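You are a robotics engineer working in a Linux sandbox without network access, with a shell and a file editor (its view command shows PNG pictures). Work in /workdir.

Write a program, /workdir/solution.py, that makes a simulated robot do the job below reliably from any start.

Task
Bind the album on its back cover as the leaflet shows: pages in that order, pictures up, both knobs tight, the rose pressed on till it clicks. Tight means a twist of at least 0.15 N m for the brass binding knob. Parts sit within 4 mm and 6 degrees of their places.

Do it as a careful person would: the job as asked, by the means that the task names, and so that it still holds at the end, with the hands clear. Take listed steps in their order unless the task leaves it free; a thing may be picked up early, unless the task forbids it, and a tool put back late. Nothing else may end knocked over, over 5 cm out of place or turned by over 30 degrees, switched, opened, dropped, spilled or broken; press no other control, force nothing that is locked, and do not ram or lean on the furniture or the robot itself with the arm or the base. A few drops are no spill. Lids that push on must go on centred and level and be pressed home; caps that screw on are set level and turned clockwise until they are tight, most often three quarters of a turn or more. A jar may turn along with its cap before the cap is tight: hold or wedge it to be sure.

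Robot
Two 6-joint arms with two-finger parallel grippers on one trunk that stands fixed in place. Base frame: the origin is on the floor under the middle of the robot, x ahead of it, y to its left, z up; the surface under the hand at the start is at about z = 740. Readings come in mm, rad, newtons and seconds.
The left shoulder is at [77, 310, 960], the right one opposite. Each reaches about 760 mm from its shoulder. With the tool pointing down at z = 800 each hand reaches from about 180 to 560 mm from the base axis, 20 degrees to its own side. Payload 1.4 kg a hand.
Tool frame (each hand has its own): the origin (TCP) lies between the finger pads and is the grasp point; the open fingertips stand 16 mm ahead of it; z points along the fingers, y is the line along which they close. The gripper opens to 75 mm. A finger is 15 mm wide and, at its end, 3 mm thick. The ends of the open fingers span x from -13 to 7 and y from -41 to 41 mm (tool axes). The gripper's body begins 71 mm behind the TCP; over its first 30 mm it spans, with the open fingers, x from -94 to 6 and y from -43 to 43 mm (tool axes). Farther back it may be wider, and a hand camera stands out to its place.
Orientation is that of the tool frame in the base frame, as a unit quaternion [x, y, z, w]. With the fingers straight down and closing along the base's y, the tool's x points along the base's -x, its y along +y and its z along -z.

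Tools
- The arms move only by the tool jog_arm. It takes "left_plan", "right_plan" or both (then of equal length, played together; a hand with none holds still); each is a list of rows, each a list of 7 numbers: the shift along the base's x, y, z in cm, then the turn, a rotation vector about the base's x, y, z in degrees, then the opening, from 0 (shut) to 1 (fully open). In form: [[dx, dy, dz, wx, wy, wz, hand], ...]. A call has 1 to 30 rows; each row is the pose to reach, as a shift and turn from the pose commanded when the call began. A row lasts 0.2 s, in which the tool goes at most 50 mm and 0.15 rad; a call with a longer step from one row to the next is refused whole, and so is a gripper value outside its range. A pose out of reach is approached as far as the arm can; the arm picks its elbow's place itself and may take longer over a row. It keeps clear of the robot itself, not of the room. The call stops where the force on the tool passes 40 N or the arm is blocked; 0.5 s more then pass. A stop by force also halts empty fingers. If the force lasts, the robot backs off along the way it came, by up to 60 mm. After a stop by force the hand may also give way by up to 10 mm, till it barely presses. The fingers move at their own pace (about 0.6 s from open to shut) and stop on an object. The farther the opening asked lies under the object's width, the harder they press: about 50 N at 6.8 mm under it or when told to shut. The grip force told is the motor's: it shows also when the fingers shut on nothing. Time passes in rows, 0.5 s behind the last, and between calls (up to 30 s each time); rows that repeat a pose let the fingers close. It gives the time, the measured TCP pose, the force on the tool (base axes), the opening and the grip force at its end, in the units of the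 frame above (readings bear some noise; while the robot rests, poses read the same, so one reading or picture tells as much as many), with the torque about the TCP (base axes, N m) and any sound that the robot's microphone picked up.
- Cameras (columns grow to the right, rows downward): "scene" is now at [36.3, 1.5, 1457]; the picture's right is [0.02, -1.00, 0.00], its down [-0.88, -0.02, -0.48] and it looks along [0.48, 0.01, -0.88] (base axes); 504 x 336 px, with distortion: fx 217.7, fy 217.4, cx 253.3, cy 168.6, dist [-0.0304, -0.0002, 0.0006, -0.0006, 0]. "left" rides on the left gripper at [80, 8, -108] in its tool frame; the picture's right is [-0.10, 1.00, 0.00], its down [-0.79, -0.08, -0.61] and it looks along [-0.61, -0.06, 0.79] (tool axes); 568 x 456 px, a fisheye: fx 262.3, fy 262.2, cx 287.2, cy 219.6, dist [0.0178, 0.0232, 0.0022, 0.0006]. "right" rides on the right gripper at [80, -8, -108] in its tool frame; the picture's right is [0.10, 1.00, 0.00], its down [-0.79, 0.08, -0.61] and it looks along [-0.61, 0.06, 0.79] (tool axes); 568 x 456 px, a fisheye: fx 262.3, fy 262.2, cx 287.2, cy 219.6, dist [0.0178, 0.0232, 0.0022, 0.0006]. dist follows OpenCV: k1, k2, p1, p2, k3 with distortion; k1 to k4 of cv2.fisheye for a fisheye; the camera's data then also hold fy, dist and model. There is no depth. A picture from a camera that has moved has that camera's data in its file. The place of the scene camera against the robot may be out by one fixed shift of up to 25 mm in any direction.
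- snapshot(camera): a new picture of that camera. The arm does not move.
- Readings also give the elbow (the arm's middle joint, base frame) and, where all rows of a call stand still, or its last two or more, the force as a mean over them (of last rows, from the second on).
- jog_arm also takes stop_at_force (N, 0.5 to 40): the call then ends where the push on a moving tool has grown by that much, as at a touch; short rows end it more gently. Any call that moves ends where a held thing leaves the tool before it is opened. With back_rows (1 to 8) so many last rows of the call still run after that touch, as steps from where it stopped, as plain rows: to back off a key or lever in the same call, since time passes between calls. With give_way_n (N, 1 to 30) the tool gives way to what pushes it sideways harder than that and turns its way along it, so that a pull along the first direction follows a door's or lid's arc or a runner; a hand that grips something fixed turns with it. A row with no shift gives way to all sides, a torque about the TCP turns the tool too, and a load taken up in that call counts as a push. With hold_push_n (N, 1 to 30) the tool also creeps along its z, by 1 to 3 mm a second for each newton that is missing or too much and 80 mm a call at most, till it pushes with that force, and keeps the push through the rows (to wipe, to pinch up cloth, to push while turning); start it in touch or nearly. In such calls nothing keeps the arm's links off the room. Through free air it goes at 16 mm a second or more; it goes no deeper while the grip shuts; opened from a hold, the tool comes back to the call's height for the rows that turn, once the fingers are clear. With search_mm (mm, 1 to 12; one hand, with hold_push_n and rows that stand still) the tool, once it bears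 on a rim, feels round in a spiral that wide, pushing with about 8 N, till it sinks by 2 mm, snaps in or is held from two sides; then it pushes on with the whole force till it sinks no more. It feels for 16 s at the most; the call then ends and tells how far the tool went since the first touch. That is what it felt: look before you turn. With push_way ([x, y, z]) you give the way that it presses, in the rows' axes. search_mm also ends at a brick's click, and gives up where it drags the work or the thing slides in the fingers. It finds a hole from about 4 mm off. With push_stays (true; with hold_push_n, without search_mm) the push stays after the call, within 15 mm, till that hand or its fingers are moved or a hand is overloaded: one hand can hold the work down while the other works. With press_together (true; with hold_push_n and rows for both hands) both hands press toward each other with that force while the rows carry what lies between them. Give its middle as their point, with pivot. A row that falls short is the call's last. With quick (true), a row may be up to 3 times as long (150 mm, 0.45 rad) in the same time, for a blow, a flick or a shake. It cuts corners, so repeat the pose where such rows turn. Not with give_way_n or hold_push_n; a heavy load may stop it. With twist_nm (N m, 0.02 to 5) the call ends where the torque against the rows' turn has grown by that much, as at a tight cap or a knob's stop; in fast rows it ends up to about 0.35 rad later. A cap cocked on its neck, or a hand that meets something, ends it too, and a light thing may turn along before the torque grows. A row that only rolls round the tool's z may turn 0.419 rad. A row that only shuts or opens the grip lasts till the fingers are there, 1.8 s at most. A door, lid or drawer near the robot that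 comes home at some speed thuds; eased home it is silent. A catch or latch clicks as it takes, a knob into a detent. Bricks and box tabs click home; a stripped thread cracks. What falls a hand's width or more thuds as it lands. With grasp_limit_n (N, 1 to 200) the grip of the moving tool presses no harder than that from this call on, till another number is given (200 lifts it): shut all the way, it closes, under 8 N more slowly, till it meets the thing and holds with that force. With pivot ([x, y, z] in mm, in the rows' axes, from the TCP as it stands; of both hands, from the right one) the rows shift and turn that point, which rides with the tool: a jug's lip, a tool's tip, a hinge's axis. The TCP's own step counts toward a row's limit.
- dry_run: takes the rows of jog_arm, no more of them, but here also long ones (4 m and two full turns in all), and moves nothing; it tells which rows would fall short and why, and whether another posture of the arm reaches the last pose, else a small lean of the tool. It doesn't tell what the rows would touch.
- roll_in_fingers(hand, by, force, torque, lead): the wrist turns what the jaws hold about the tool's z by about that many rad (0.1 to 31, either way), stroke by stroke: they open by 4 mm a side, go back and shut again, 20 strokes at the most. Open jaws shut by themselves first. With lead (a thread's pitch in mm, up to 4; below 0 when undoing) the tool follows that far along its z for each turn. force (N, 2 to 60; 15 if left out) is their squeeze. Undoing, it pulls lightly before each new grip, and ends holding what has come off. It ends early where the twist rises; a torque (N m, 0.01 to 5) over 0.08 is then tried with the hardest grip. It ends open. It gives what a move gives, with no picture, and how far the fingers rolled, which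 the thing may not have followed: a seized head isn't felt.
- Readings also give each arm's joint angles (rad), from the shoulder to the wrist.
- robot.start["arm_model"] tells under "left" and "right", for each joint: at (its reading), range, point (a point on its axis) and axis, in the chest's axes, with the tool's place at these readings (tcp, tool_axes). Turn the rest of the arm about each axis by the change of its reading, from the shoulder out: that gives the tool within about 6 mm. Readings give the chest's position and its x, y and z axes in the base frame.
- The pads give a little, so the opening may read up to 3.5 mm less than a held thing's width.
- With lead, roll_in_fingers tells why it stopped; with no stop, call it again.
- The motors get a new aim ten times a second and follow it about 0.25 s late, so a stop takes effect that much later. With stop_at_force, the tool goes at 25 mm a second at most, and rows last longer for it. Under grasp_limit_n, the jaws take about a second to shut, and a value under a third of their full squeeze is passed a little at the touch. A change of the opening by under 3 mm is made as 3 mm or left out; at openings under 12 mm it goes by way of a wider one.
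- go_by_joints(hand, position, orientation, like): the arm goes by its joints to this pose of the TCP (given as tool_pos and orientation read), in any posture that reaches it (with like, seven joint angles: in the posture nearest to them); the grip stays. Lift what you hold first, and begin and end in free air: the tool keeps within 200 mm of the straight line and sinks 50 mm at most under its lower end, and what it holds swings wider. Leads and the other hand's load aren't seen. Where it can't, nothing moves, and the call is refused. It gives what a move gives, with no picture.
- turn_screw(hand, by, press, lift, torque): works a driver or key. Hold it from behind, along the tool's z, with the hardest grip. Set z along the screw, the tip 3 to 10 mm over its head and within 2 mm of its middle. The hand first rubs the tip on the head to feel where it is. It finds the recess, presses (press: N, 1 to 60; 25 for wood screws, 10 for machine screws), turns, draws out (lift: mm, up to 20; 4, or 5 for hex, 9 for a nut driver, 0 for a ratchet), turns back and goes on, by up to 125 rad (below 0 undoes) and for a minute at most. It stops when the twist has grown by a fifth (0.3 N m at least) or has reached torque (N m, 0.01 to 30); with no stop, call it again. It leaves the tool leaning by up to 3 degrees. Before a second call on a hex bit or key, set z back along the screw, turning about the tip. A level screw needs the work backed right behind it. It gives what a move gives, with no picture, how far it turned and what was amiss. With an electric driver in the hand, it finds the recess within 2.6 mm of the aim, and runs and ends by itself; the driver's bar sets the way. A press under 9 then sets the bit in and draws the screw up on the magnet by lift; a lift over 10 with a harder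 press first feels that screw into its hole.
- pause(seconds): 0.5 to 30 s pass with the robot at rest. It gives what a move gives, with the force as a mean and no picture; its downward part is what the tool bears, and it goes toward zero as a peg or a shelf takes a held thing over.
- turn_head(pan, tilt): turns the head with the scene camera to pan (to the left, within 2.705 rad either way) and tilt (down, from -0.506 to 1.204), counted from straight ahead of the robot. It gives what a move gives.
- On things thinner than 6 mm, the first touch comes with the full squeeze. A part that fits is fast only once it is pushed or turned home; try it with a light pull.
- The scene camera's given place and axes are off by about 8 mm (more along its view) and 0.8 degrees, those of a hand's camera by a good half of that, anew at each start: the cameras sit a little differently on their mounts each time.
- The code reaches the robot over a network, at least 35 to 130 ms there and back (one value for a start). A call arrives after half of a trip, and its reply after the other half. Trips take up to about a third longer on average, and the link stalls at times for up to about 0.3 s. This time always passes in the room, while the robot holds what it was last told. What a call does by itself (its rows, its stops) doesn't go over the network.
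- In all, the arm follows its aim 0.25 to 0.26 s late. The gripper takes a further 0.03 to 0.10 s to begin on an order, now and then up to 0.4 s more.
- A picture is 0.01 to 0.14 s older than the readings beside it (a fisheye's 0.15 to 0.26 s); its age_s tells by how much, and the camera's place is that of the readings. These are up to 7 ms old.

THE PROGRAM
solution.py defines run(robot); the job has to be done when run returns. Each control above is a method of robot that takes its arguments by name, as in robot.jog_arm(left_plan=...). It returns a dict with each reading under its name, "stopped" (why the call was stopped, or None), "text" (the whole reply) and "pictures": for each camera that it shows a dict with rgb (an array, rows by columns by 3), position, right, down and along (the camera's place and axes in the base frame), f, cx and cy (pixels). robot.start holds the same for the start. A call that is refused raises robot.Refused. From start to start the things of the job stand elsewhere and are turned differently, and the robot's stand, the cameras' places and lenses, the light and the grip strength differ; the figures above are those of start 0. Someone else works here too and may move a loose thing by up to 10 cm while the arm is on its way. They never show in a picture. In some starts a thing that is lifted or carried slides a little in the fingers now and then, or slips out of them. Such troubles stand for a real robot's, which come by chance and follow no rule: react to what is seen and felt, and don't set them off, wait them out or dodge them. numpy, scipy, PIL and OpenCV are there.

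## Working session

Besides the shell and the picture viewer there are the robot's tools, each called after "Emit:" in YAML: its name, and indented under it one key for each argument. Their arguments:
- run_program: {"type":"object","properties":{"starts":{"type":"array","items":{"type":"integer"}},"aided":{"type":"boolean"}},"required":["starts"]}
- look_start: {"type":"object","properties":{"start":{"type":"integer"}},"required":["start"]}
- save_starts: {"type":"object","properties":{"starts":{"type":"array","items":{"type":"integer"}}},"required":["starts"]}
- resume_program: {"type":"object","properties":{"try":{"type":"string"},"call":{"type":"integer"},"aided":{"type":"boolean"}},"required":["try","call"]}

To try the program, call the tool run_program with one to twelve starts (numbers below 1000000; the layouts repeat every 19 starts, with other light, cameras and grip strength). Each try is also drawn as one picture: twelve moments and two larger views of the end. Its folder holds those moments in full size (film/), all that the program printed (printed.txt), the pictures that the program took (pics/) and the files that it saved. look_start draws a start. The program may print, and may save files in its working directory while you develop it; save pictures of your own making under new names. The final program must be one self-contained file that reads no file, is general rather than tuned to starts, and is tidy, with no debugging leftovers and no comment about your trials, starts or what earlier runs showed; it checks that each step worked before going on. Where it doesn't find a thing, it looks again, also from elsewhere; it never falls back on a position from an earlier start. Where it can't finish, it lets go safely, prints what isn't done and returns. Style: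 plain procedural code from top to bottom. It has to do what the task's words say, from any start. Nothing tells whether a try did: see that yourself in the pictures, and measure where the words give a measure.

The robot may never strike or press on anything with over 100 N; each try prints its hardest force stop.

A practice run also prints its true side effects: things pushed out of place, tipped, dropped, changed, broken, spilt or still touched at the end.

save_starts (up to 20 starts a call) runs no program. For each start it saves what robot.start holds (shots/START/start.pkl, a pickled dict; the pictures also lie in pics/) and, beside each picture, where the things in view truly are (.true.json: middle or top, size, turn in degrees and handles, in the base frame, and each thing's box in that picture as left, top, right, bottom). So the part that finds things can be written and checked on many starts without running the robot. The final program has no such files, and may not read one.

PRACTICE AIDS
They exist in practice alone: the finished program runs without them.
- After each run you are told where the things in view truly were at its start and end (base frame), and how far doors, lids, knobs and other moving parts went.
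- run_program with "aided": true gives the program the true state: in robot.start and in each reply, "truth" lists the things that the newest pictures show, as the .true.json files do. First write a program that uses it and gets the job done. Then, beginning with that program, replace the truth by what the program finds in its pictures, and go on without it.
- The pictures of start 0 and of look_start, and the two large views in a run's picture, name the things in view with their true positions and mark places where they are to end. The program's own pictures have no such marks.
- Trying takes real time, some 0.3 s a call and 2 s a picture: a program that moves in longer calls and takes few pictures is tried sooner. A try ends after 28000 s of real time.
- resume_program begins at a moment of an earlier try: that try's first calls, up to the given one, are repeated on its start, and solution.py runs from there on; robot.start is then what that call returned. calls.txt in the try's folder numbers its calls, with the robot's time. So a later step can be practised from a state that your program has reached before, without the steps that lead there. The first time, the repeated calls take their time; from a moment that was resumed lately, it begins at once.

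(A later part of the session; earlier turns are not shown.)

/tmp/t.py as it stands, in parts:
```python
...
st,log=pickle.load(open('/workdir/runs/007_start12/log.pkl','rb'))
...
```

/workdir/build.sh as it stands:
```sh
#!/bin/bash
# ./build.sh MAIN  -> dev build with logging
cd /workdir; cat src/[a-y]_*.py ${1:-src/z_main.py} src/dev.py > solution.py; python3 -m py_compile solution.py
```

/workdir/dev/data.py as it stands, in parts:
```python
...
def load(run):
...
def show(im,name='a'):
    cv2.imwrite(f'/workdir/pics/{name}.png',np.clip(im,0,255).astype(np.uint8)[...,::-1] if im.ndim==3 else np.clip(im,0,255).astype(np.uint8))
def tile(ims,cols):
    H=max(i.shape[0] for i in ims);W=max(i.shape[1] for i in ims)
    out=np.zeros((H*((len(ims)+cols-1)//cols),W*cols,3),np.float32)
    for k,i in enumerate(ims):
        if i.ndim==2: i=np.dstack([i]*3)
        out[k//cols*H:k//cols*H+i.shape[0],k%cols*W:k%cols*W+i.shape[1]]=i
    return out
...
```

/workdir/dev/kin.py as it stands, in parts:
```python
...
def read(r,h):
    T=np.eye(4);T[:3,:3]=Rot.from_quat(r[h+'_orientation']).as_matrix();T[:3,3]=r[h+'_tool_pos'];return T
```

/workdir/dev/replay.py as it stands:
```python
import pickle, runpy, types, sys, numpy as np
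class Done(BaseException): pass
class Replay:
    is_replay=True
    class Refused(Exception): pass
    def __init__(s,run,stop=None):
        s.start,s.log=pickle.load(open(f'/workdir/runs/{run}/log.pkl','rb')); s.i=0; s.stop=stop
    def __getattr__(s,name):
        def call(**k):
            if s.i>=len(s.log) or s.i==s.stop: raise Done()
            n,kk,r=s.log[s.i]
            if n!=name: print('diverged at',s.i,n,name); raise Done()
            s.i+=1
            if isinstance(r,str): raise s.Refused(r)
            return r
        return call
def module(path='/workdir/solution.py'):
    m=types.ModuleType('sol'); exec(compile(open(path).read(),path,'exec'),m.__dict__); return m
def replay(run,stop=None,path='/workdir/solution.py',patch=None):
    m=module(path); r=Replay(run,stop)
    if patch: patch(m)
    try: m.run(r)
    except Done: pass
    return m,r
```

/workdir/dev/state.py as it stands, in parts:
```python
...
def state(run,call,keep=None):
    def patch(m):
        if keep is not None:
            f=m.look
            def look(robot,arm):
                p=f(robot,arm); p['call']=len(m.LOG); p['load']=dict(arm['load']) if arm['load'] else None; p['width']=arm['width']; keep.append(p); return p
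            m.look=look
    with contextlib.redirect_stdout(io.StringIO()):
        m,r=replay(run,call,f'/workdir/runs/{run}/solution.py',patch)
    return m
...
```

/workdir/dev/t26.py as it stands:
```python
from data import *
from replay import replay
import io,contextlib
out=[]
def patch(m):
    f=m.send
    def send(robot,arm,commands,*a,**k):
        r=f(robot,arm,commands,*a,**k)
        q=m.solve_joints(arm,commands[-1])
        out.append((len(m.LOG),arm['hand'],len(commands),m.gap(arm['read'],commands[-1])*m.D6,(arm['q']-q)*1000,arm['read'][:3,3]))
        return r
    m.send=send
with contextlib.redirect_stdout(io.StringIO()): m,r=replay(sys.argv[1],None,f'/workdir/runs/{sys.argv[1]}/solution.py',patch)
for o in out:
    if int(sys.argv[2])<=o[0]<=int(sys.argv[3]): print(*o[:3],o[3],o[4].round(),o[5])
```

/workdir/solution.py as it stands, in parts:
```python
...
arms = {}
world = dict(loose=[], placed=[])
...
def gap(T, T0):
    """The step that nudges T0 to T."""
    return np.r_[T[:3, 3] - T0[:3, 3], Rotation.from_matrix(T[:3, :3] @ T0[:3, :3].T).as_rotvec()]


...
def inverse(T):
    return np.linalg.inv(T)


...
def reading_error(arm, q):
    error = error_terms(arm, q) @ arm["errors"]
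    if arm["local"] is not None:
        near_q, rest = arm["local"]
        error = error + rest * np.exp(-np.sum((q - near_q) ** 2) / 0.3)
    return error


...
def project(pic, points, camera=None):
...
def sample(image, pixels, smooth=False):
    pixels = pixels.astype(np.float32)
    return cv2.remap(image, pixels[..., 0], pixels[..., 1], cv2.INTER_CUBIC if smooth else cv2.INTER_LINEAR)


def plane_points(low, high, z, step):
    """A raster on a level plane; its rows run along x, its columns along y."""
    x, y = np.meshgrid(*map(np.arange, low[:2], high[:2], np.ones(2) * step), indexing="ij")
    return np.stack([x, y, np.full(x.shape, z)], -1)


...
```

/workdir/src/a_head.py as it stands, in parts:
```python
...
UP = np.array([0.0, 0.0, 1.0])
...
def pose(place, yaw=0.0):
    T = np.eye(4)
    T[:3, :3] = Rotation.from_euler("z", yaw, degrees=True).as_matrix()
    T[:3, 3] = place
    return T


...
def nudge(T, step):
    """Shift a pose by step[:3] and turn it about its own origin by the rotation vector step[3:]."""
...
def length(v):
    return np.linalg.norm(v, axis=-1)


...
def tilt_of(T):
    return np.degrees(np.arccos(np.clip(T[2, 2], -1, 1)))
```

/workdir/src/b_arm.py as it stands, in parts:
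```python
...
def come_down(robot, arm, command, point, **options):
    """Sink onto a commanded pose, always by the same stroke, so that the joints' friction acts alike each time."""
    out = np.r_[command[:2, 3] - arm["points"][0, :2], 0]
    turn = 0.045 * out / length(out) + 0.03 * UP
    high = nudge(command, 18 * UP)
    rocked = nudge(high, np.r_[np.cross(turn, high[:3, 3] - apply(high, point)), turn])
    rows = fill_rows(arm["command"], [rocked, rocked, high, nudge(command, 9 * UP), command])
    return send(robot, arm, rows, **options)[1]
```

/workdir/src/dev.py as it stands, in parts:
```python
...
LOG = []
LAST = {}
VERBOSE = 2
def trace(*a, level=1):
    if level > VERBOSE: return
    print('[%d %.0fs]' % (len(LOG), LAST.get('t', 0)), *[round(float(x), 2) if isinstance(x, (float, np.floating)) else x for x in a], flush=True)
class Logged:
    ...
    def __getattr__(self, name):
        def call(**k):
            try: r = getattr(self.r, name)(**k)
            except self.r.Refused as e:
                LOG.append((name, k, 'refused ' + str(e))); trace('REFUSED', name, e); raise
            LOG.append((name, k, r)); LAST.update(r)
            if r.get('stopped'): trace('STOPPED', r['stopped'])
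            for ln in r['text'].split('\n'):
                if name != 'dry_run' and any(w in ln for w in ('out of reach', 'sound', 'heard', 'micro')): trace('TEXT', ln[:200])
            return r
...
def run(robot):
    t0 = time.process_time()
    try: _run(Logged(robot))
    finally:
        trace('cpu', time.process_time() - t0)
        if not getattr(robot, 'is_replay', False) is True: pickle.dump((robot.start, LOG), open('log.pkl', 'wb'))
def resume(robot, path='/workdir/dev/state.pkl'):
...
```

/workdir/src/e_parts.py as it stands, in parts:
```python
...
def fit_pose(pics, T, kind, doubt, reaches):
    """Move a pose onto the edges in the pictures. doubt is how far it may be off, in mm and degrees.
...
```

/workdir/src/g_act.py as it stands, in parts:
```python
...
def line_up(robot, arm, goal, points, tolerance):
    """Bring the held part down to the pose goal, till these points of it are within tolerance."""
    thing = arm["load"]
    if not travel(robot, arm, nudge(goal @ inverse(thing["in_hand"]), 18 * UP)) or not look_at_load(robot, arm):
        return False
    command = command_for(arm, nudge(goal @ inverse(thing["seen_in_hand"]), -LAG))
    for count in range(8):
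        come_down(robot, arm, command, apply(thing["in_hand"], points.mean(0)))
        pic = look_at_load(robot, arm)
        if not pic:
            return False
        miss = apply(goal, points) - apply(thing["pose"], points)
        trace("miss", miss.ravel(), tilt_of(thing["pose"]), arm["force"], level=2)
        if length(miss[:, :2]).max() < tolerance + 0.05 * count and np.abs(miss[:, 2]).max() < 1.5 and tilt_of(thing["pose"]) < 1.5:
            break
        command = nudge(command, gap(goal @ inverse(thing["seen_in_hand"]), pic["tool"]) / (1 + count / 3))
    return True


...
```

View /workdir/pics/a.png

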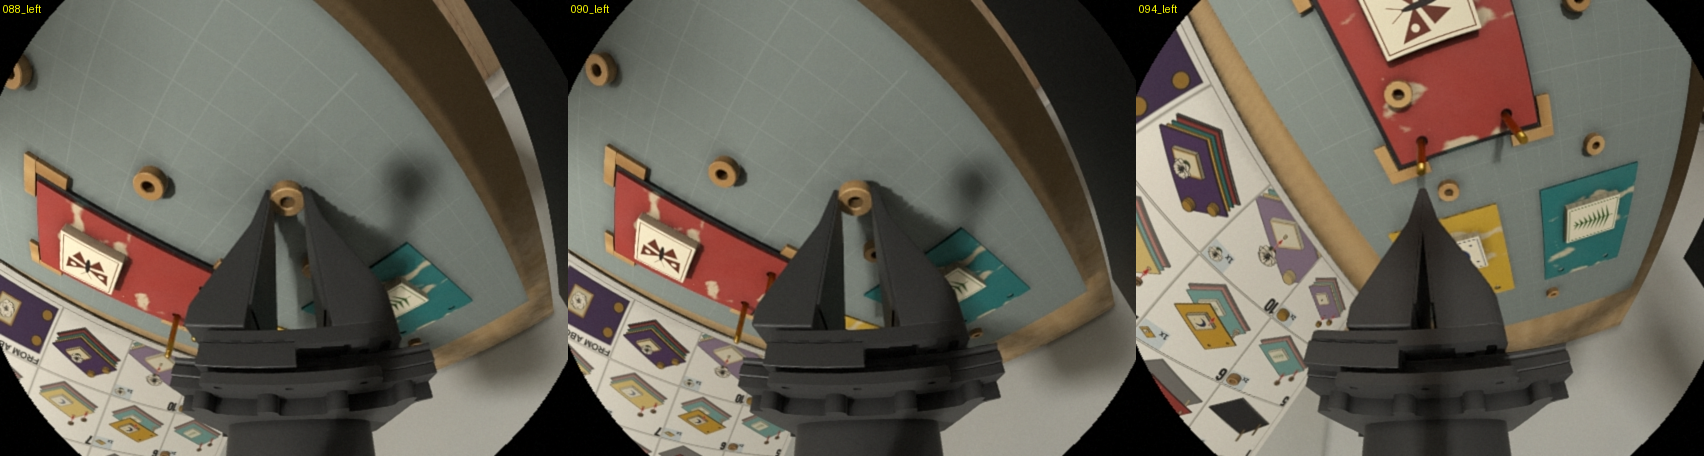

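```bash
cd /workdir
python3 - <<'EOF'
p='src/g_act.py'; s=open(p).read()
s=s.replace('''if length(miss[:, :2]).max() < tolerance + 0.05 * count and np.abs(miss[:, 2]).max() < 1.5 and tilt_of(thing["pose"]) < 1.5:''','''if length(miss[:, :2]).max() < tolerance + 0.1 * count and miss[:, 2].max() < 2.5 and tilt_of(thing["pose"]) < 1.5:''')
s=s.replace('''pic["tool"]) / (1 + count / 3))''','''pic["tool"]) / (1.2 + count / 2))''')
open(p,'w').write(s)
p='src/b_arm.py'; s=open(p).read()
s=s.replace('''[rocked, rocked, high, nudge(command, 9 * UP), command])''','''[rocked, rocked] + [nudge(command, z * UP) for z in (18, 12, 7, 3, 0)])''')
open(p,'w').write(s)
p='src/dev.py'; s=open(p).read()
s=s.replace('''    if level > VERBOSE: return
    print('[%d %.0fs]' % (len(LOG), LAST.get('t', 0)), *[round(float(x), 2) if isinstance(x, (float, np.floating)) else x for x in a], flush=True)''','''    a = ['[%d %.0fs]' % (len(LOG), LAST.get('t', 0)), *[round(float(x), 2) if isinstance(x, (float, np.floating)) else x for x in a]]
    TRACE.append(' '.join(map(str, a)))
    if level <= VERBOSE: print(*a, flush=True)''').replace('VERBOSE = 2','VERBOSE = 0\nTRACE = []')
s=s.replace('''pickle.dump((robot.start, LOG), open('log.pkl', 'wb'))''','''
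            pickle.dump((robot.start, LOG), open('log.pkl', 'wb')); open('trace.txt', 'w').write('\\n'.join(TRACE) + '\\n')''')
s=s.replace("trace('STOPPED', r['stopped'])","trace('STOPPED', r['stopped'][:90], level=0 if 'left the' in r['stopped'] else 1)")
open(p,'w').write(s)
EOF
./build.sh; tail -12 src/dev.py
```

```text
def run(robot):
    t0 = time.process_time()
    try: _run(Logged(robot))
    finally:
        trace('cpu', time.process_time() - t0)
        if not getattr(robot, 'is_replay', False) is True: 
            pickle.dump((robot.start, LOG), open('log.pkl', 'wb')); open('trace.txt', 'w').write('\n'.join(TRACE) + '\n')
def resume(robot, path='/workdir/dev/state.pkl'):
    a, w = pickle.load(open(path, 'rb')); arms.update(a); world.update(w)
    for kind in PARTS: PARTS[kind]["grips"] = make_grips(kind)
    note_readings(robot.start)
D6 = np.array([1, 1, 1, 57.3, 57.3, 57.3])
```

Emit:
run_program:
  starts: [1,11]

```text
start 1: the program ran to its end; ended at 157 s after 118 calls; force stops 0; side effects: album red is still touched; picture: runs/014_start1/film.png
truly, at the start (base frame, mm): red album page middle [495.0, -220.0, 753.0], turned -90.0 degrees; wooden spacer ring middle [309.0, 101.0, 752.0], turned 68.0 degrees; wooden spacer ring middle [306.0, -131.0, 752.0], turned -163.0 degrees; teal album page middle [345.0, 220.0, 753.0], turned -90.0 degrees; wooden spacer ring middle [396.0, 326.0, 752.0], turned -126.0 degrees; wooden spacer ring middle [360.0, -95.0, 752.0], turned -135.0 degrees; yellow album page middle [495.0, 220.0, 753.0], turned -90.0 degrees; wooden spacer ring middle [366.0, -39.0, 752.0], turned -108.0 degrees; wooden spacer ring middle [549.0, -44.0, 752.0], turned 86.0 degrees; purple front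 cover middle [338.0, -273.0, 757.0], turned 76.0 degrees; brass binding knob middle [490.0, 402.0, 754.0], turned -25.0 degrees; brass binding knob middle [539.0, 96.0, 754.0], turned 110.0 degrees; white cover rose middle [508.0, -393.0, 758.0], turned 85.0 degrees; album project board middle [405.0, 0.0, 746.0], turned -90.0 degrees; back cover middle [450.0, 0.0, 772.0], turned -90.0 degrees; album leaflet middle [706.0, -49.0, 873.0], turned -88.0 degrees
truly, at the end (base frame, mm): red album page middle [471.0, 0.0, 801.0], turned -90.0 degrees; wooden spacer ring middle [309.0, 101.0, 752.0], turned 68.0 degrees; wooden spacer ring middle [306.0, -131.0, 752.0], turned -163.0 degrees; teal album page middle [345.0, 220.0, 753.0], turned -90.0 degrees; wooden spacer ring middle [396.0, 326.0, 752.0], turned -126.0 degrees; wooden spacer ring middle [360.0, -95.0, 752.0], turned -135.0 degrees; yellow album page middle [495.0, 220.0, 753.0], turned -90.0 degrees; wooden spacer ring middle [366.0, -39.0, 752.0], turned -108.0 degrees; wooden spacer ring middle [549.0, -44.0, 752.0], turned 86.0 degrees; purple front cover middle [338.0, -273.0, 757.0], turned 76.0 degrees; brass binding knob middle [490.0, 402.0, 754.0], turned -25.0 degrees; brass binding knob middle [539.0, 96.0, 754.0], turned 110.0 degrees; white cover rose middle [508.0, -393.0, 758.0], turned 85.0 degrees; back cover middle [451.0, 1.0, 772.0], turned -90.0 degrees; album project board middle [405.0, 0.0, 746.0], turned -90.0 degrees; album leaflet middle [706.0, -49.0, 873.0], turned -88.0 degrees
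failed at red page

start 11: the program ran to its end; ended at 422 s after 326 calls; force stops 0; side effects: none; picture: runs/014_start11/film.png
truly, at the start (base frame, mm): red album page middle [545.0, -70.0, 753.0], turned -90.0 degrees; wooden spacer ring middle [335.0, 125.0, 752.0], turned -53.0 degrees; wooden spacer ring middle [394.0, 249.0, 752.0], turned 126.0 degrees; teal album page middle [395.0, 370.0, 753.0], turned -90.0 degrees; wooden spacer ring middle [349.0, 222.0, 752.0], turned 14.0 degrees; wooden spacer ring middle [367.0, 35.0, 752.0], turned 33.0 degrees; yellow album page middle [545.0, 370.0, 753.0], turned -90.0 degrees; wooden spacer ring middle [496.0, 35.0, 752.0], turned 91.0 degrees; wooden spacer ring middle [434.0, 257.0, 752.0], turned 111.0 degrees; purple front cover middle [395.0, -70.0, 757.0], turned -90.0 degrees; brass binding knob middle [406.0, 551.0, 754.0], turned 85.0 degrees; brass binding knob middle [487.0, 553.0, 754.0], turned -86.0 degrees; white cover rose middle [408.0, -200.0, 758.0], turned -83.0 degrees; album project board middle [455.0, 150.0, 746.0], turned -90.0 degrees; back cover middle [500.0, 150.0, 772.0], turned -90.0 degrees
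truly, at the end (base frame, mm): red album page middle [501.0, 149.0, 757.0], turned -90.0 degrees; teal album page middle [501.0, 149.0, 768.0], turned -89.0 degrees; yellow album page middle [500.0, 151.0, 779.0], turned -90.0 degrees; purple front cover middle [500.0, 150.0, 793.0], turned -90.0 degrees; brass binding knob middle [406.0, 551.0, 754.0], turned 85.0 degrees; brass binding knob middle [487.0, 553.0, 754.0], turned -86.0 degrees; white cover rose middle [408.0, -200.0, 758.0], turned -83.0 degrees; album project board middle [455.0, 150.0, 746.0], turned -90.0 degrees; back cover middle [500.0, 150.0, 772.0], turned -89.0 degrees
```

```bash
cd /workdir && sed -n '16,50p' runs/014_start1/trace.txt | cut -c1-150; echo; grep -E 'STEP|peck|placed|down|album|STOP|TEXT|cpu' runs/014_start11/trace.txt | cut -c1-130
```

```text
[35 74s] STEP red page right [10.  0.] 3.12 False [ 466.5 -224.   748. ]
[37 81s] measured red page [ 469.   -222.78  747.61] -0.02 0.27 0.92
[39 83s] measured red page [ 469.12 -222.82  747.57] -0.01 0.16 0.93
[39 83s] grip miss [-4.44  1.14  1.26 -0.22  0.33  0.41] [ 0.8 -0.2  0.2]
[40 84s] at grip [ 0.62 -0.68 -0.08  0.29 -0.15  0.01] [0.  0.  2.2]
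[42 86s] shut [ 0.76  0.31 -0.1  -0.1  -0.12 -0.  ] [-0.04 -0.07  0.51] 49.1
[44 87s] load red page [ 0.15  0.05 -0.04  0.12  0.04  0.06] 0.97 72.07
[46 91s] load red page [0.22 0.13 0.05 0.19 0.11 0.02] 0.86 56.25
[48 93s] load red page [0.31 0.12 0.06 0.19 0.13 0.02] 0.86 56.95
[48 93s] miss [-2.16  1.   -0.6  -2.16  0.83 -0.55] 0.39 [-0.6  0.1 -0.5]
[50 96s] load red page [ 0.27  0.21 -0.21  0.27 -0.22 -0.01] 0.86 59.15
[50 96s] miss [0.92 0.78 2.05 0.92 0.72 2.31] 0.47 [-1.  -1.   0.5]
[52 98s] load red page [ 0.28  0.22 -0.14  0.33 -0.08  0.03] 0.87 59.02
[52 98s] miss [ 1.01 -0.47 -0.17  1.01 -0.62 -0.34] 0.2 [ 0.5 -0.7 -0.1]
[54 100s] load red page [ 0.32  0.13  0.02  0.19  0.16 -0.02] 0.87 57.03
[54 100s] miss [-1.78 -0.59 -1.83 -1.78 -0.74 -1.85] 0.4 [ 0.4  1.3 -0.7]
[56 103s] load red page [ 0.23  0.21 -0.14  0.32 -0.2  -0.  ] 0.86 57.1
[56 103s] miss [0.11 0.52 2.29 0.11 0.46 2.57] 0.31 [ 0.7 -0.7 -0.8]
[58 105s] load red page [ 0.35  0.13 -0.01  0.13  0.15 -0.02] 0.87 56.31
[58 105s] miss [ 0.04  0.14 -1.21  0.04  0.44 -1.34] 0.22 [ 0.9 -0.5  0.2]
[60 106s] load red page [ 0.23  0.18 -0.15  0.25  0.01  0.04] 0.89 57.7
[60 106s] peck 48.5 48.11 [0.53 0.65] 0.19 0.15 [2.4 0.9 3.5]
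[62 108s] load red page [ 0.3   0.16 -0.09  0.18  0.2   0.02] 0.93 59.3
[62 108s] peck 48.5 48.49 [-1.56 -0.21] 0.17 0.72 [ 0.6 -0.5  4.5]
[64 110s] load red page [ 0.34  0.19 -0.14  0.19  0.14 -0.01] 0.91 60.6
[64 110s] peck 48.5 48.4 [-0.19  0.73] -0.0 0.68 [-0.1  0.3  2.5]
[66 112s] load red page [ 0.31  0.15 -0.11  0.16  0.21  0.02] 0.91 56.61
[66 112s] peck 48.5 48.52 [-1.06  0.03] 0.08 0.91 [0.5 0.1 4.1]
[68 113s] load red page [ 0.3   0.17 -0.1   0.18  0.15  0.04] 0.92 58.82
[68 113s] peck 48.5 48.52 [-0.8  -0.56] 0.23 0.76 [1.6 0.8 3.2]
[70 115s] load red page [ 0.32  0.13 -0.09  0.13  0.14  0.  ] 0.9 58.34
[70 115s] peck 48.5 48.5 [-1.11 -1.62] 0.18 0.82 [0.6 0.  3.9]
[72 117s] load red page [ 0.29  0.18 -0.17  0.19  0.05 -0.  ] 0.89 57.58
[72 117s] peck 48.5 48.35 [ 1.44 -0.19] 0.14 0.75 [ 0.5 -0.3  3.2]
[74 119s] load red page [ 0.3   0.15 -0.09  0.09  0.19  0.02] 0.91 58.83

[33 69s] album [0.11 0.4 ] -0.12 0.95
[33 69s] STEP red page right [15.  0.] 17.81 True [552. -72. 748.]
[47 93s] STEP red page left [35.  0.] 7.92 False [530. -61. 748.]
[69 124s] peck 48.5 44.22 [-0.35 -0.11] 0.05 0.23 [-0.1  0.5 -0.7]
[71 126s] peck 41.5 37.8 [-0.26 -0.37] 0.14 0.21 [-0.1 -0.1  0.1]
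[73 127s] down [-0.74  0.15  1.36 -0.74 -0.2   1.03] 0.27 [ 0.2 -0.3 -0.3]
[76 130s] placed red page [-1.12 -0.25  0.06 -0.26  0.38  0.03] 0.95
[76 130s] album [0.92 0.94] -0.28 0.89
[76 130s] STEP ring left [5. 0.] 0.55 False [346.33 124.   748.  ]
[93 152s] peck 48.5 47.94 [ 0.44 -0.33] -0.12 0.25 [-0.3 -0.1  1.2]
[95 154s] peck 48.5 44.31 [-0.05 -0.17] -0.14 0.33 [-0.7 -0.1  0.4]
[97 155s] peck 41.5 36.66 [-0.51  0.12] -0.1 0.32 [0.4 0.2 0.2]
[99 157s] down [-0.49  0.63  0.07] 0.1 [-1.2  0.2  1.2]
[102 160s] placed ring [-0.5  0.1  0.   0.  -0.  -0. ] 0.87
[102 160s] album [0.55 0.73] 0.05 0.95
[102 160s] STEP ring left [5. 0.] 0.53 False [360.1  221.05 748.  ]
[121 184s] peck 48.5 43.81 [-0.56  0.06] 0.03 0.16 [-0.2 -0.3  0.6]
[123 186s] peck 41.5 36.01 [-0.52 -0.07] 0.06 0.2 [-1.1 -0.6 -0.4]
[125 187s] down [-0.73  0.08  0.31] 0.2 [2.1 0.  0.2]
[128 190s] placed ring [ 0.85 -0.4   0.   -0.    0.    0.  ] 0.82
[128 190s] album [ 0.72 -0.44] 0.04 0.92
[128 190s] STEP teal page left [10.  0.] 3.1 False [405. 369. 748.]
[145 212s] peck 48.5 44.6 [0.   0.55] 0.08 0.21 [0.3 0.9 0.4]
[147 213s] peck 41.5 38.17 [0.4  0.42] -0.18 0.41 [-1.5  0.   0.1]
[149 215s] down [ 1.04  0.09  0.01  1.04  0.23 -0.21] 0.28 [0.9 0.5 2.7]
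[152 218s] placed teal page [ 0.77 -1.35 -0.49  0.18  0.47  0.02] 0.93
[152 218s] album [ 0.83 -0.85] 0.36 0.98
[152 218s] STEP ring left [5. 0.] 0.55 False [377.72  34.11 748.  ]
[174 248s] peck 48.5 45.82 [0.78 0.37] -0.01 0.16 [-0.3 -0.2 -0.2]
[176 250s] peck 41.5 41.0 [0.11 0.64] -0.02 0.03 [ 0.5 -0.8  4.2]
[178 252s] peck 41.5 40.98 [0.72 0.24] -0.01 0.09 [0.2 0.2 5. ]
[180 253s] peck 41.5 41.0 [0.44 0.22] 0.01 0.05 [ 0.8 -0.3  3.9]
[182 255s] peck 41.5 41.03 [0.55 0.18] 0.01 0.05 [0.2 0.5 4.5]
[184 257s] peck 41.5 40.95 [0.62 0.14] 0.05 0.1 [ 0.3 -1.   5. ]
[186 259s] peck 41.5 33.48 [-1.53  0.87] 0.05 0.17 [ 1.5  0.  -0.5]
[188 260s] down [-0.86  0.74  2.8 ] 0.03 [ 0.  -0.7  0.2]
[191 263s] placed ring [-1.01  0.64  0.    0.   -0.   -0.  ] 0.8
[191 263s] album [-0.42 -0.12] 0.08 0.99
[191 263s] STEP ring left [5. 0.] 0.53 False [405. 248. 748.]
[210 289s] peck 48.5 44.18 [-0.15  0.12] 0.01 0.18 [ 0.4 -0.6  0.6]
[212 290s] peck 41.5 36.03 [ 0.11 -0.28] 0.01 0.2 [0.5 0.1 0.2]
[214 292s] down [-0.69 -0.14  0.73] 0.18 [ 0.1 -0.4 -0.1]
[217 295s] placed ring [-0.5   0.07  0.   -0.    0.    0.  ] 0.88
[217 295s] album [ 0.18 -0.61] 0.52 0.96
[217 295s] STEP yellow page left [10.  0.] 3.1 False [552. 369. 748.]
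[234 316s] peck 48.5 42.95 [0.49 0.13] 0.09 0.26 [ 0.2  0.1 -0.2]
[236 317s] peck 41.5 36.47 [0.57 0.09] 0.13 0.45 [ 0.1 -0.2  0.1]
[238 318s] down [ 0.96  0.07  1.03  0.97 -0.16  0.51] 0.46 [ 1.5 -2.   1.4]
[241 321s] placed yellow page [ 0.71  0.17 -0.32  0.15  0.37 -0.01] 0.97
[241 321s] album [0.33 0.39] 0.77 0.88
[241 321s] STEP ring left [5. 0.] 0.54 False [445. 256. 748.]
[261 350s] peck 48.5 43.19 [-0.13  0.66] -0.01 0.21 [ 0.2 -0.9  0.4]
[263 351s] peck 41.5 41.66 [0.17 0.66] 0.0 0.21 [ 0.3 -0.4  3.5]
[265 353s] peck 41.5 36.84 [-0.32  0.46] -0.01 0.21 [ 1.9 -0.4 -0.1]
[267 354s] down [-0.78  0.51  0.51] 0.14 [-1.4  0.2  0.5]
[270 357s] placed ring [-0.81  0.    0.    0.   -0.   -0.  ] 0.67
[270 357s] album [-0.6   0.04] 0.28 0.86
[270 357s] STEP ring left [15.  0.] 1.14 False [506.59  34.12 748.  ]
[287 378s] peck 48.5 43.86 [0.77 1.07] 0.03 0.12 [ 1.6 -0.6 -0.4]
[289 379s] peck 41.5 41.61 [0.08 0.19] 0.03 0.18 [-0.8  0.   4.5]
[291 381s] peck 41.5 41.66 [1.2  0.51] 0.09 0.26 [-0.2  0.3  5.1]
[293 383s] peck 41.5 39.04 [0.78 0.97] 0.09 0.22 [ 0.3  0.1 -0.1]
[295 384s] down [ 0.53 -0.07 -0.56] 0.23 [ 0.7 -0.2  0.2]
[298 387s] placed ring [-0.01  0.35  0.   -0.    0.    0.  ] 0.87
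[298 387s] album [0.42 0.3 ] 0.57 0.92
[298 387s] STEP front cover left [20.  0.] 3.98 False [405. -72. 748.]
[317 410s] peck 48.5 41.86 [-0.78  0.73] -0.19 0.23 [-1.8  0.  -0.2]
[319 411s] peck 41.5 36.07 [-0.45  0.52] -0.17 0.13 [ 1.2 -2.1  1. ]
[321 413s] down [-0.46  0.4  -0.97 -0.47  0.6  -0.94] 0.1 [-1.7  0.6  0.7]
[324 416s] placed front cover [-0.16  0.04 -0.85  0.18  0.43 -0.14] 0.96
[324 416s] album [0.32 0.21] 0.67 0.84
[326 422s] cpu 45.71
```

```bash
cd /workdir && sed -n '1,16p' runs/014_start1/trace.txt | cut -c1-150; cd dev; cat > t27.py <<'EOF'
from data import *
from replay import replay
import io,contextlib
run=sys.argv[1]
P=[]
def patch(m):
    f=m.keep_sample
    def ks(arm,pic):
        pic['call']=len(m.LOG); pic['hand']=arm['hand']; pic['pred']=m.nudge(pic['read'],m.reading_error(arm,arm['q']))@arm['mount']; P.append(pic); f(arm,pic)
    m.keep_sample=ks
with contextlib.redirect_stdout(io.StringIO()): m,r=replay(run,int(sys.argv[2]),f'/workdir/runs/{run}/solution.py',patch)
print(m.world['jig'])
ims=[]
for p in P:
    print(p['call'],p['hand'],m.gap(p['pose'],p['pred'])*m.D6,m.gap(p['pose']@m.inverse(m.arms[p['hand']]['mount']),p['read'])*m.D6,p.get('score'))
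    pts=m.plane_points(m.world['jig']-[120,140],m.world['jig']+[120,140],752,1.0); px=m.project(p,pts)
    im=m.sample(p['colour'],px)*1.3; cv2.rectangle(im,(60,62),(220,177),(255,255,0),1); cv2.putText(im,str(p['call']),(2,12),0,.5,(255,255,0)); ims.append(im)
show(tile(ims[:18],6))
EOF
python3 t27.py 014_start1 48
```

```text
[6 13s] calibrate left 0 0.73 25.5
[8 18s] calibrate left 45 0.8 26.09
[12 28s] calibrate left 20 0.76 25.03
[23 50s] calibrate right 0 0.87 48.17
[25 54s] calibrate right 45 0.88 38.97
[27 60s] calibrate right -45 0.86 42.54
[35 74s] album [-0.01  0.24] -0.19 0.76
[35 74s] page red page 0.88
[35 74s] page teal page 0.86
[35 74s] page yellow page 0.88
[35 74s] page front cover 0.94
[35 74s] ring [1.0, 1.0, 1.0, 1.0, 1.0, 1.0] rest 0.18
[35 74s] knob [1.0, 1.0] rest 0.02
[35 74s] rose [0.88] rest 0.57
[35 74s] ['red page', 'teal page', 'yellow page', 'front cover', 'ring', 'ring', 'ring', 'ring', 'ring', 'ring', 'knob', 'knob', 'rose']
[35 74s] STEP red page right [10.  0.] 3.12 False [ 466.5 -224.   748. ]
[443.5  -3. ]
6 left [-2.43  0.38  2.64  2.21  2.76  1.73] [-4.12  5.93 -3.92  2.18  2.75  1.7 ] None
8 left [ 0.12  0.28 -0.2  -0.23  0.08 -0.  ] [-2.25  6.77 -4.25  2.02  2.3   1.66] None
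12 left [-0.61  0.71 -0.22 -0.07 -0.03 -0.08] [-3.56  6.94 -4.75  2.04  2.47  1.62] None
14 left [ 0.52 -2.53  0.17 -0.11 -0.31 -0.02] [-4.33  1.82  0.6   1.93  2.46  1.54] 31.839896402724392
16 left [ 0.99 -2.1   0.79 -0.29 -0.15  0.04] [-6.74 -6.4   2.16 -0.29  2.99  1.61] 29.124151515902096
18 left [-0.54  0.29  0.58 -0.23 -0.13 -0.15] [-7.9  -6.54 -3.1  -1.11  3.06  1.49] 26.336611800830223
20 left [-0.43 -0.2   0.38  0.03 -0.05 -0.12] [-6.54  1.57 -3.57  0.99  2.99  1.46] 22.306458191673137
23 right [-15.18  -3.28   3.5   -4.29   4.78  -2.15] [-20.32 -12.62  -6.9   -4.28   4.76  -2.15] None
25 right [ 0.68 -2.54 -0.25 -0.05  0.35 -0.23] [-20.05 -16.78  -9.87  -4.54   5.27  -2.39] None
27 right [ 0.5  -0.16 -0.13  0.01  0.04  0.15] [-18.29 -11.66  -9.99  -3.94   4.76  -2.15] None
29 right [-4.58 -2.55  0.85  0.07 -0.76 -0.69] [-24.83 -12.76  -1.37  -3.29   4.73  -2.91] 48.82543764317922
31 right [-1.61 -1.04 -0.58  0.32 -0.7  -0.56] [-26.69   4.27  -0.62   0.79   5.28  -2.99] 37.45983811883561
33 right [-2.56 -0.84  2.1   0.38 -0.33 -0.09] [-27.58   4.85  -8.99   2.18   5.32  -2.88] 34.052192649881874
35 right [-2.57 -2.22  1.16 -0.01 -0.31 -0.25] [-27.16 -11.11  -9.07  -1.44   5.13  -2.93] 32.37289756381642
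37 right [ 3.15  0.17  3.04  0.13 -0.05 -0.13] [-28.69  -5.31  -1.84  -0.53   5.48  -3.01] 66.27030441058085
39 right [ 2.1  -0.61 -2.34  0.01 -0.06 -0.19] [-27.78  -6.36  -3.64  -0.55   5.43  -3.18] 79.43971057696864
42 right [ 0.37  0.34 -0.15 -0.06  0.03  0.03] [-27.56  -6.21  -3.58  -0.65   5.43  -3.15] 80.07187743176765
44 right [-0.76 -0.07 -1.45 -0.02  0.19 -0.02] [-28.43  -6.35  -4.85  -0.76   5.61  -3.16] 72.06504964787689
46 right [-5.96 -0.28  0.22 -0.44 -0.13  0.11] [-27.18 -16.41  -7.44  -3.68   4.4   -2.76] 56.2530198412924
48 right [ 0.56 -0.9   0.37 -0.05  0.07 -0.14] [-27.3  -17.52  -7.55  -3.65   4.6   -2.91] 56.949442604193464
```

View /workdir/pics/a.png

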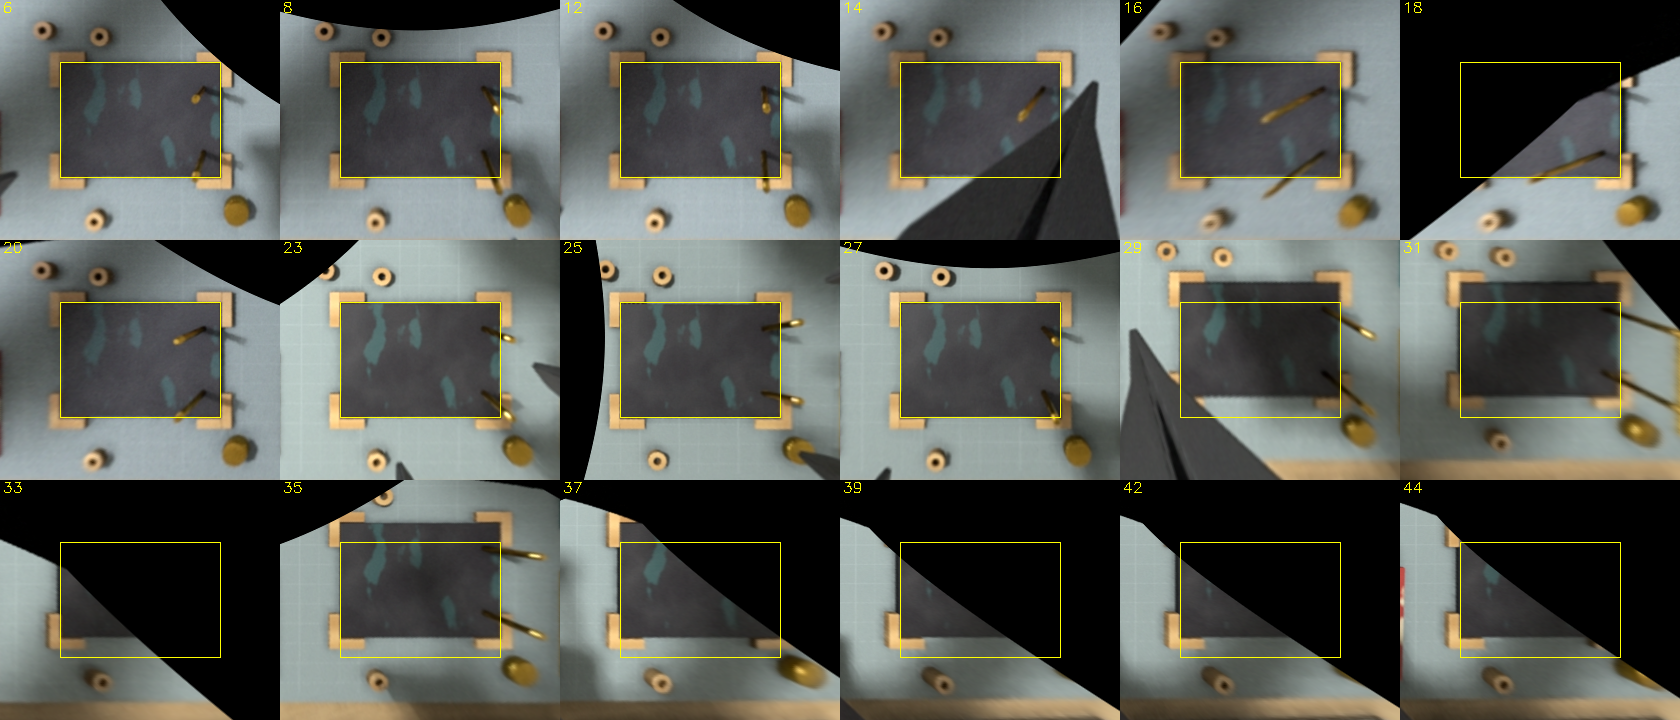

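```bash
cd /workdir/dev && cat >> t27.py <<'EOF'
print(m.gap(m.arms['right']['mount'],m.arms['right']['told_mount'])*m.D6, m.gap(m.arms['left']['mount'],m.arms['left']['told_mount'])*m.D6)
for p in P[7:]:
    print(p['call'],p['q'],p['read'][:3,3],np.array(p['position']),p['pose'][:3,3],p['age_s'],m.fit_pose([p],m.pose([*m.world['jig'],748]),'album',[1,1,.02,.02,.02,.6],(4,3,2,2))[1], r.log[p['call']-1][2].get('right_tool_pos'))
show(tile([p['colour'] for p in P[7:13]],3))
EOF
python3 t27.py 014_start1 48 | tail -14
```

```text
[ 0.77  1.51  7.86  0.06  0.16 -0.05] [-2.45  2.94 -0.37 -0.02  0.12 -0.06]
23 [ 0.66  0.99  0.65  1.32  1.57 -0.01] [447.8  -1.4 903. ] [376.3 -68.1 994.6] [359.54 -69.56 990.4 ] 0.227 0.9731543624161074 None
25 [ 0.68  0.98  0.66  1.28  1.44 -0.79] [464.8  14.  906.8] [457.2 -90.5 991.3] [438.89 -99.   982.37] 0.236 0.9324324324324325 None
27 [0.63 0.96 0.69 1.25 1.67 0.7 ] [465.2   9.5 908.8] [361.4   2.4 993. ] [350.22   2.4  983.8 ] 0.236 0.972972972972973 None
29 [0.46 0.33 1.7  1.01 1.56 0.18] [ 355.3 -144.3  912.6] [ 272.1 -180.1 1011.7] [ 252.47 -181.2  1010.85] 0.239 0.3402777777777778 None
31 [-0.18  0.23  1.83  0.98  1.56 -0.13] [ 360.1 -359.8  909.7] [ 270.1 -362.8 1009. ] [ 251.56 -353.52 1008.53] 0.249 0.30405405405405406 None
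33 [-0.2   0.41  1.58  0.71  1.53 -0.14] [ 488.9 -386.4  923. ] [ 371.1 -386.2  985.9] [ 350.93 -376.5   980.19] 0.23 0.24 None
35 [0.35 0.48 1.48 0.74 1.62 0.12] [ 489.2 -145.6  922.2] [ 375.8 -180.7  984.6] [ 354.09 -182.03  978.7 ] 0.24 0.25 None
37 [0.12 0.69 1.54 0.63 1.58 0.07] [ 498.7 -244.   817.1] [ 393.8 -258.4  899.3] [ 372.53 -255.64  899.24] 0.235 0.3157894736842105 None
39 [0.13 0.77 1.57 0.52 1.58 0.07] [ 500.  -242.6  777.4] [ 395.6 -257.1  859.7] [ 374.99 -255.09  858.03] 0.228 0.3157894736842105 None
42 [0.13 0.77 1.59 0.51 1.58 0.07] [ 496.1 -241.3  772.5] [ 392.1 -255.9  855.3] [ 371.66 -253.85  853.58] 0.24 0.3157894736842105 None
44 [0.13 0.75 1.58 0.56 1.58 0.07] [ 490.6 -241.8  782.4] [ 388.5 -256.2  867.7] [ 367.77 -254.18  864.99] 0.236 0.3157894736842105 None
46 [0.61 0.88 1.08 0.94 1.66 0.55] [463.1 -11.6 849.2] [359.8 -29.3 932.4] [338.47 -33.38 925.82] 0.225 0.027586206896551724 None
48 [0.59 0.92 1.09 0.88 1.65 0.54] [472.3 -11.6 828.4] [368.7 -30.6 911.3] [347.61 -35.51 904.92] 0.232 0.06944444444444445 None
```

View /workdir/pics/a.png

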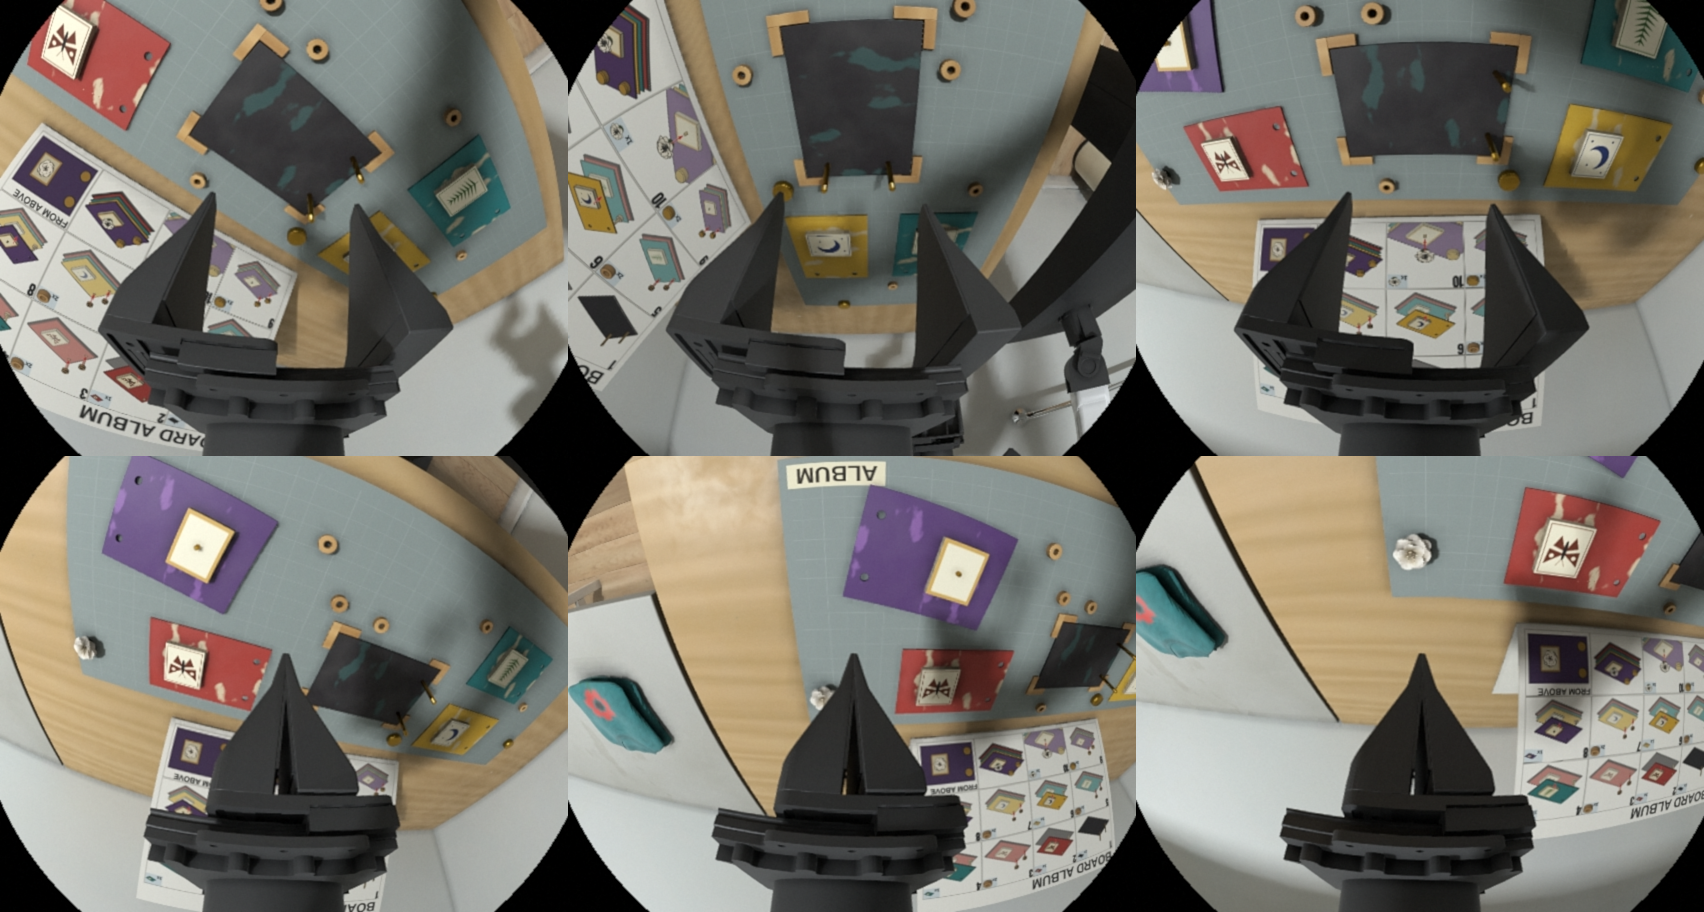

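```bash
cd /workdir && ls runs/014_start1/film; python3 - <<'EOF'
import pickle,numpy as np
np.set_printoptions(precision=2,suppress=True,linewidth=200)
s,L=pickle.load(open('/workdir/runs/014_start1/log.pkl','rb'))
for i,(n,k,r) in enumerate(L[18:32],19):
    if n=='jog_arm': print(i,r['t'],[h for h in k if 'plan' in h],r['chest position'],r['left_tool_pos'],r['left_force'],r['right_tool_pos'],r['right_force'],r['right_joint angles'])
    else: print(i,n,{a:b for a,b in r.items() if a!='pictures'})
EOF
cat > dev/main_probe.py <<'EOF'
def run(robot):
    for c in ('scene', 'left', 'right'): robot.snapshot(camera=c)
EOF
./build.sh dev/main_probe.py
```

```text
00_0s.png
01_9s.png
02_23s.png
03_45s.png
04_60s.png
05_71s.png
06_86s.png
07_98s.png
08_112s.png
09_133s.png
10_148s.png
11_157s.png
19 41.1 ['left_plan'] [-0.0, 0.2, 959.9] [468.5, 145.2, 915.9] [-1.4, 0.0, -1.4] [271.5, -429.2, 959.2] [0.0, -0.8, 0.3] [-0.517, 0.079, 0.0, 1.827, 1.239, 1.574, -0.169]
20 snapshot {'stopped': None, 'text': 'taken', 'taken': ''}
21 45.4 ['left_plan'] [-0.0, 0.2, 959.9] [279.0, 443.4, 957.6] [-0.6, 0.3, 0.4] [271.5, -429.2, 959.2] [-0.2, 0.3, 0.3] [-0.517, 0.079, 0.0, 1.827, 1.239, 1.574, -0.169]
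22 49.8 ['right_plan'] [-0.0, 0.2, 959.9] [278.9, 443.4, 957.5] [0.4, 0.3, 0.3] [447.8, -1.4, 903.0] [-1.0, -0.4, 0.0] [0.656, 0.991, 0.0, 0.651, 1.318, 1.569, -0.005]
23 snapshot {'stopped': None, 'text': 'taken', 'taken': ''}
24 54.4 ['right_plan'] [-0.0, 0.2, 959.9] [278.8, 443.4, 957.5] [0.2, 0.1, -0.1] [464.8, 14.0, 906.8] [-0.9, 0.1, -0.1] [0.677, 0.979, 0.0, 0.66, 1.276, 1.436, -0.787]
25 snapshot {'stopped': None, 'text': 'taken', 'taken': ''}
26 59.9 ['right_plan'] [-0.0, 0.2, 959.9] [278.6, 443.3, 957.4] [0.3, -0.5, 0.4] [465.2, 9.5, 908.8] [0.6, 0.4, 1.0] [0.63, 0.96, 0.0, 0.688, 1.255, 1.672, 0.7]
27 snapshot {'stopped': None, 'text': 'taken', 'taken': ''}
28 65.2 ['right_plan'] [-0.0, 0.2, 959.9] [278.5, 443.3, 957.4] [0.3, 0.0, 0.1] [355.3, -144.3, 912.6] [1.1, -0.2, 0.3] [0.456, 0.328, 0.0, 1.698, 1.011, 1.559, 0.176]
29 snapshot {'stopped': None, 'text': 'taken', 'taken': ''}
30 68.3 ['right_plan'] [-0.0, 0.2, 959.9] [278.0, 443.2, 957.3] [0.5, -0.5, 0.3] [360.1, -359.8, 909.7] [1.4, 0.4, 1.0] [-0.185, 0.234, 0.0, 1.833, 0.976, 1.559, -0.129]
31 snapshot {'stopped': None, 'text': 'taken', 'taken': ''}
32 71.0 ['right_plan'] [-0.0, 0.2, 959.9] [278.0, 443.3, 957.2] [0.0, -0.4, 0.7] [488.9, -386.4, 923.0] [-0.2, 0.3, 0.0] [-0.199, 0.407, 0.0, 1.578, 0.71, 1.532, -0.141]
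```

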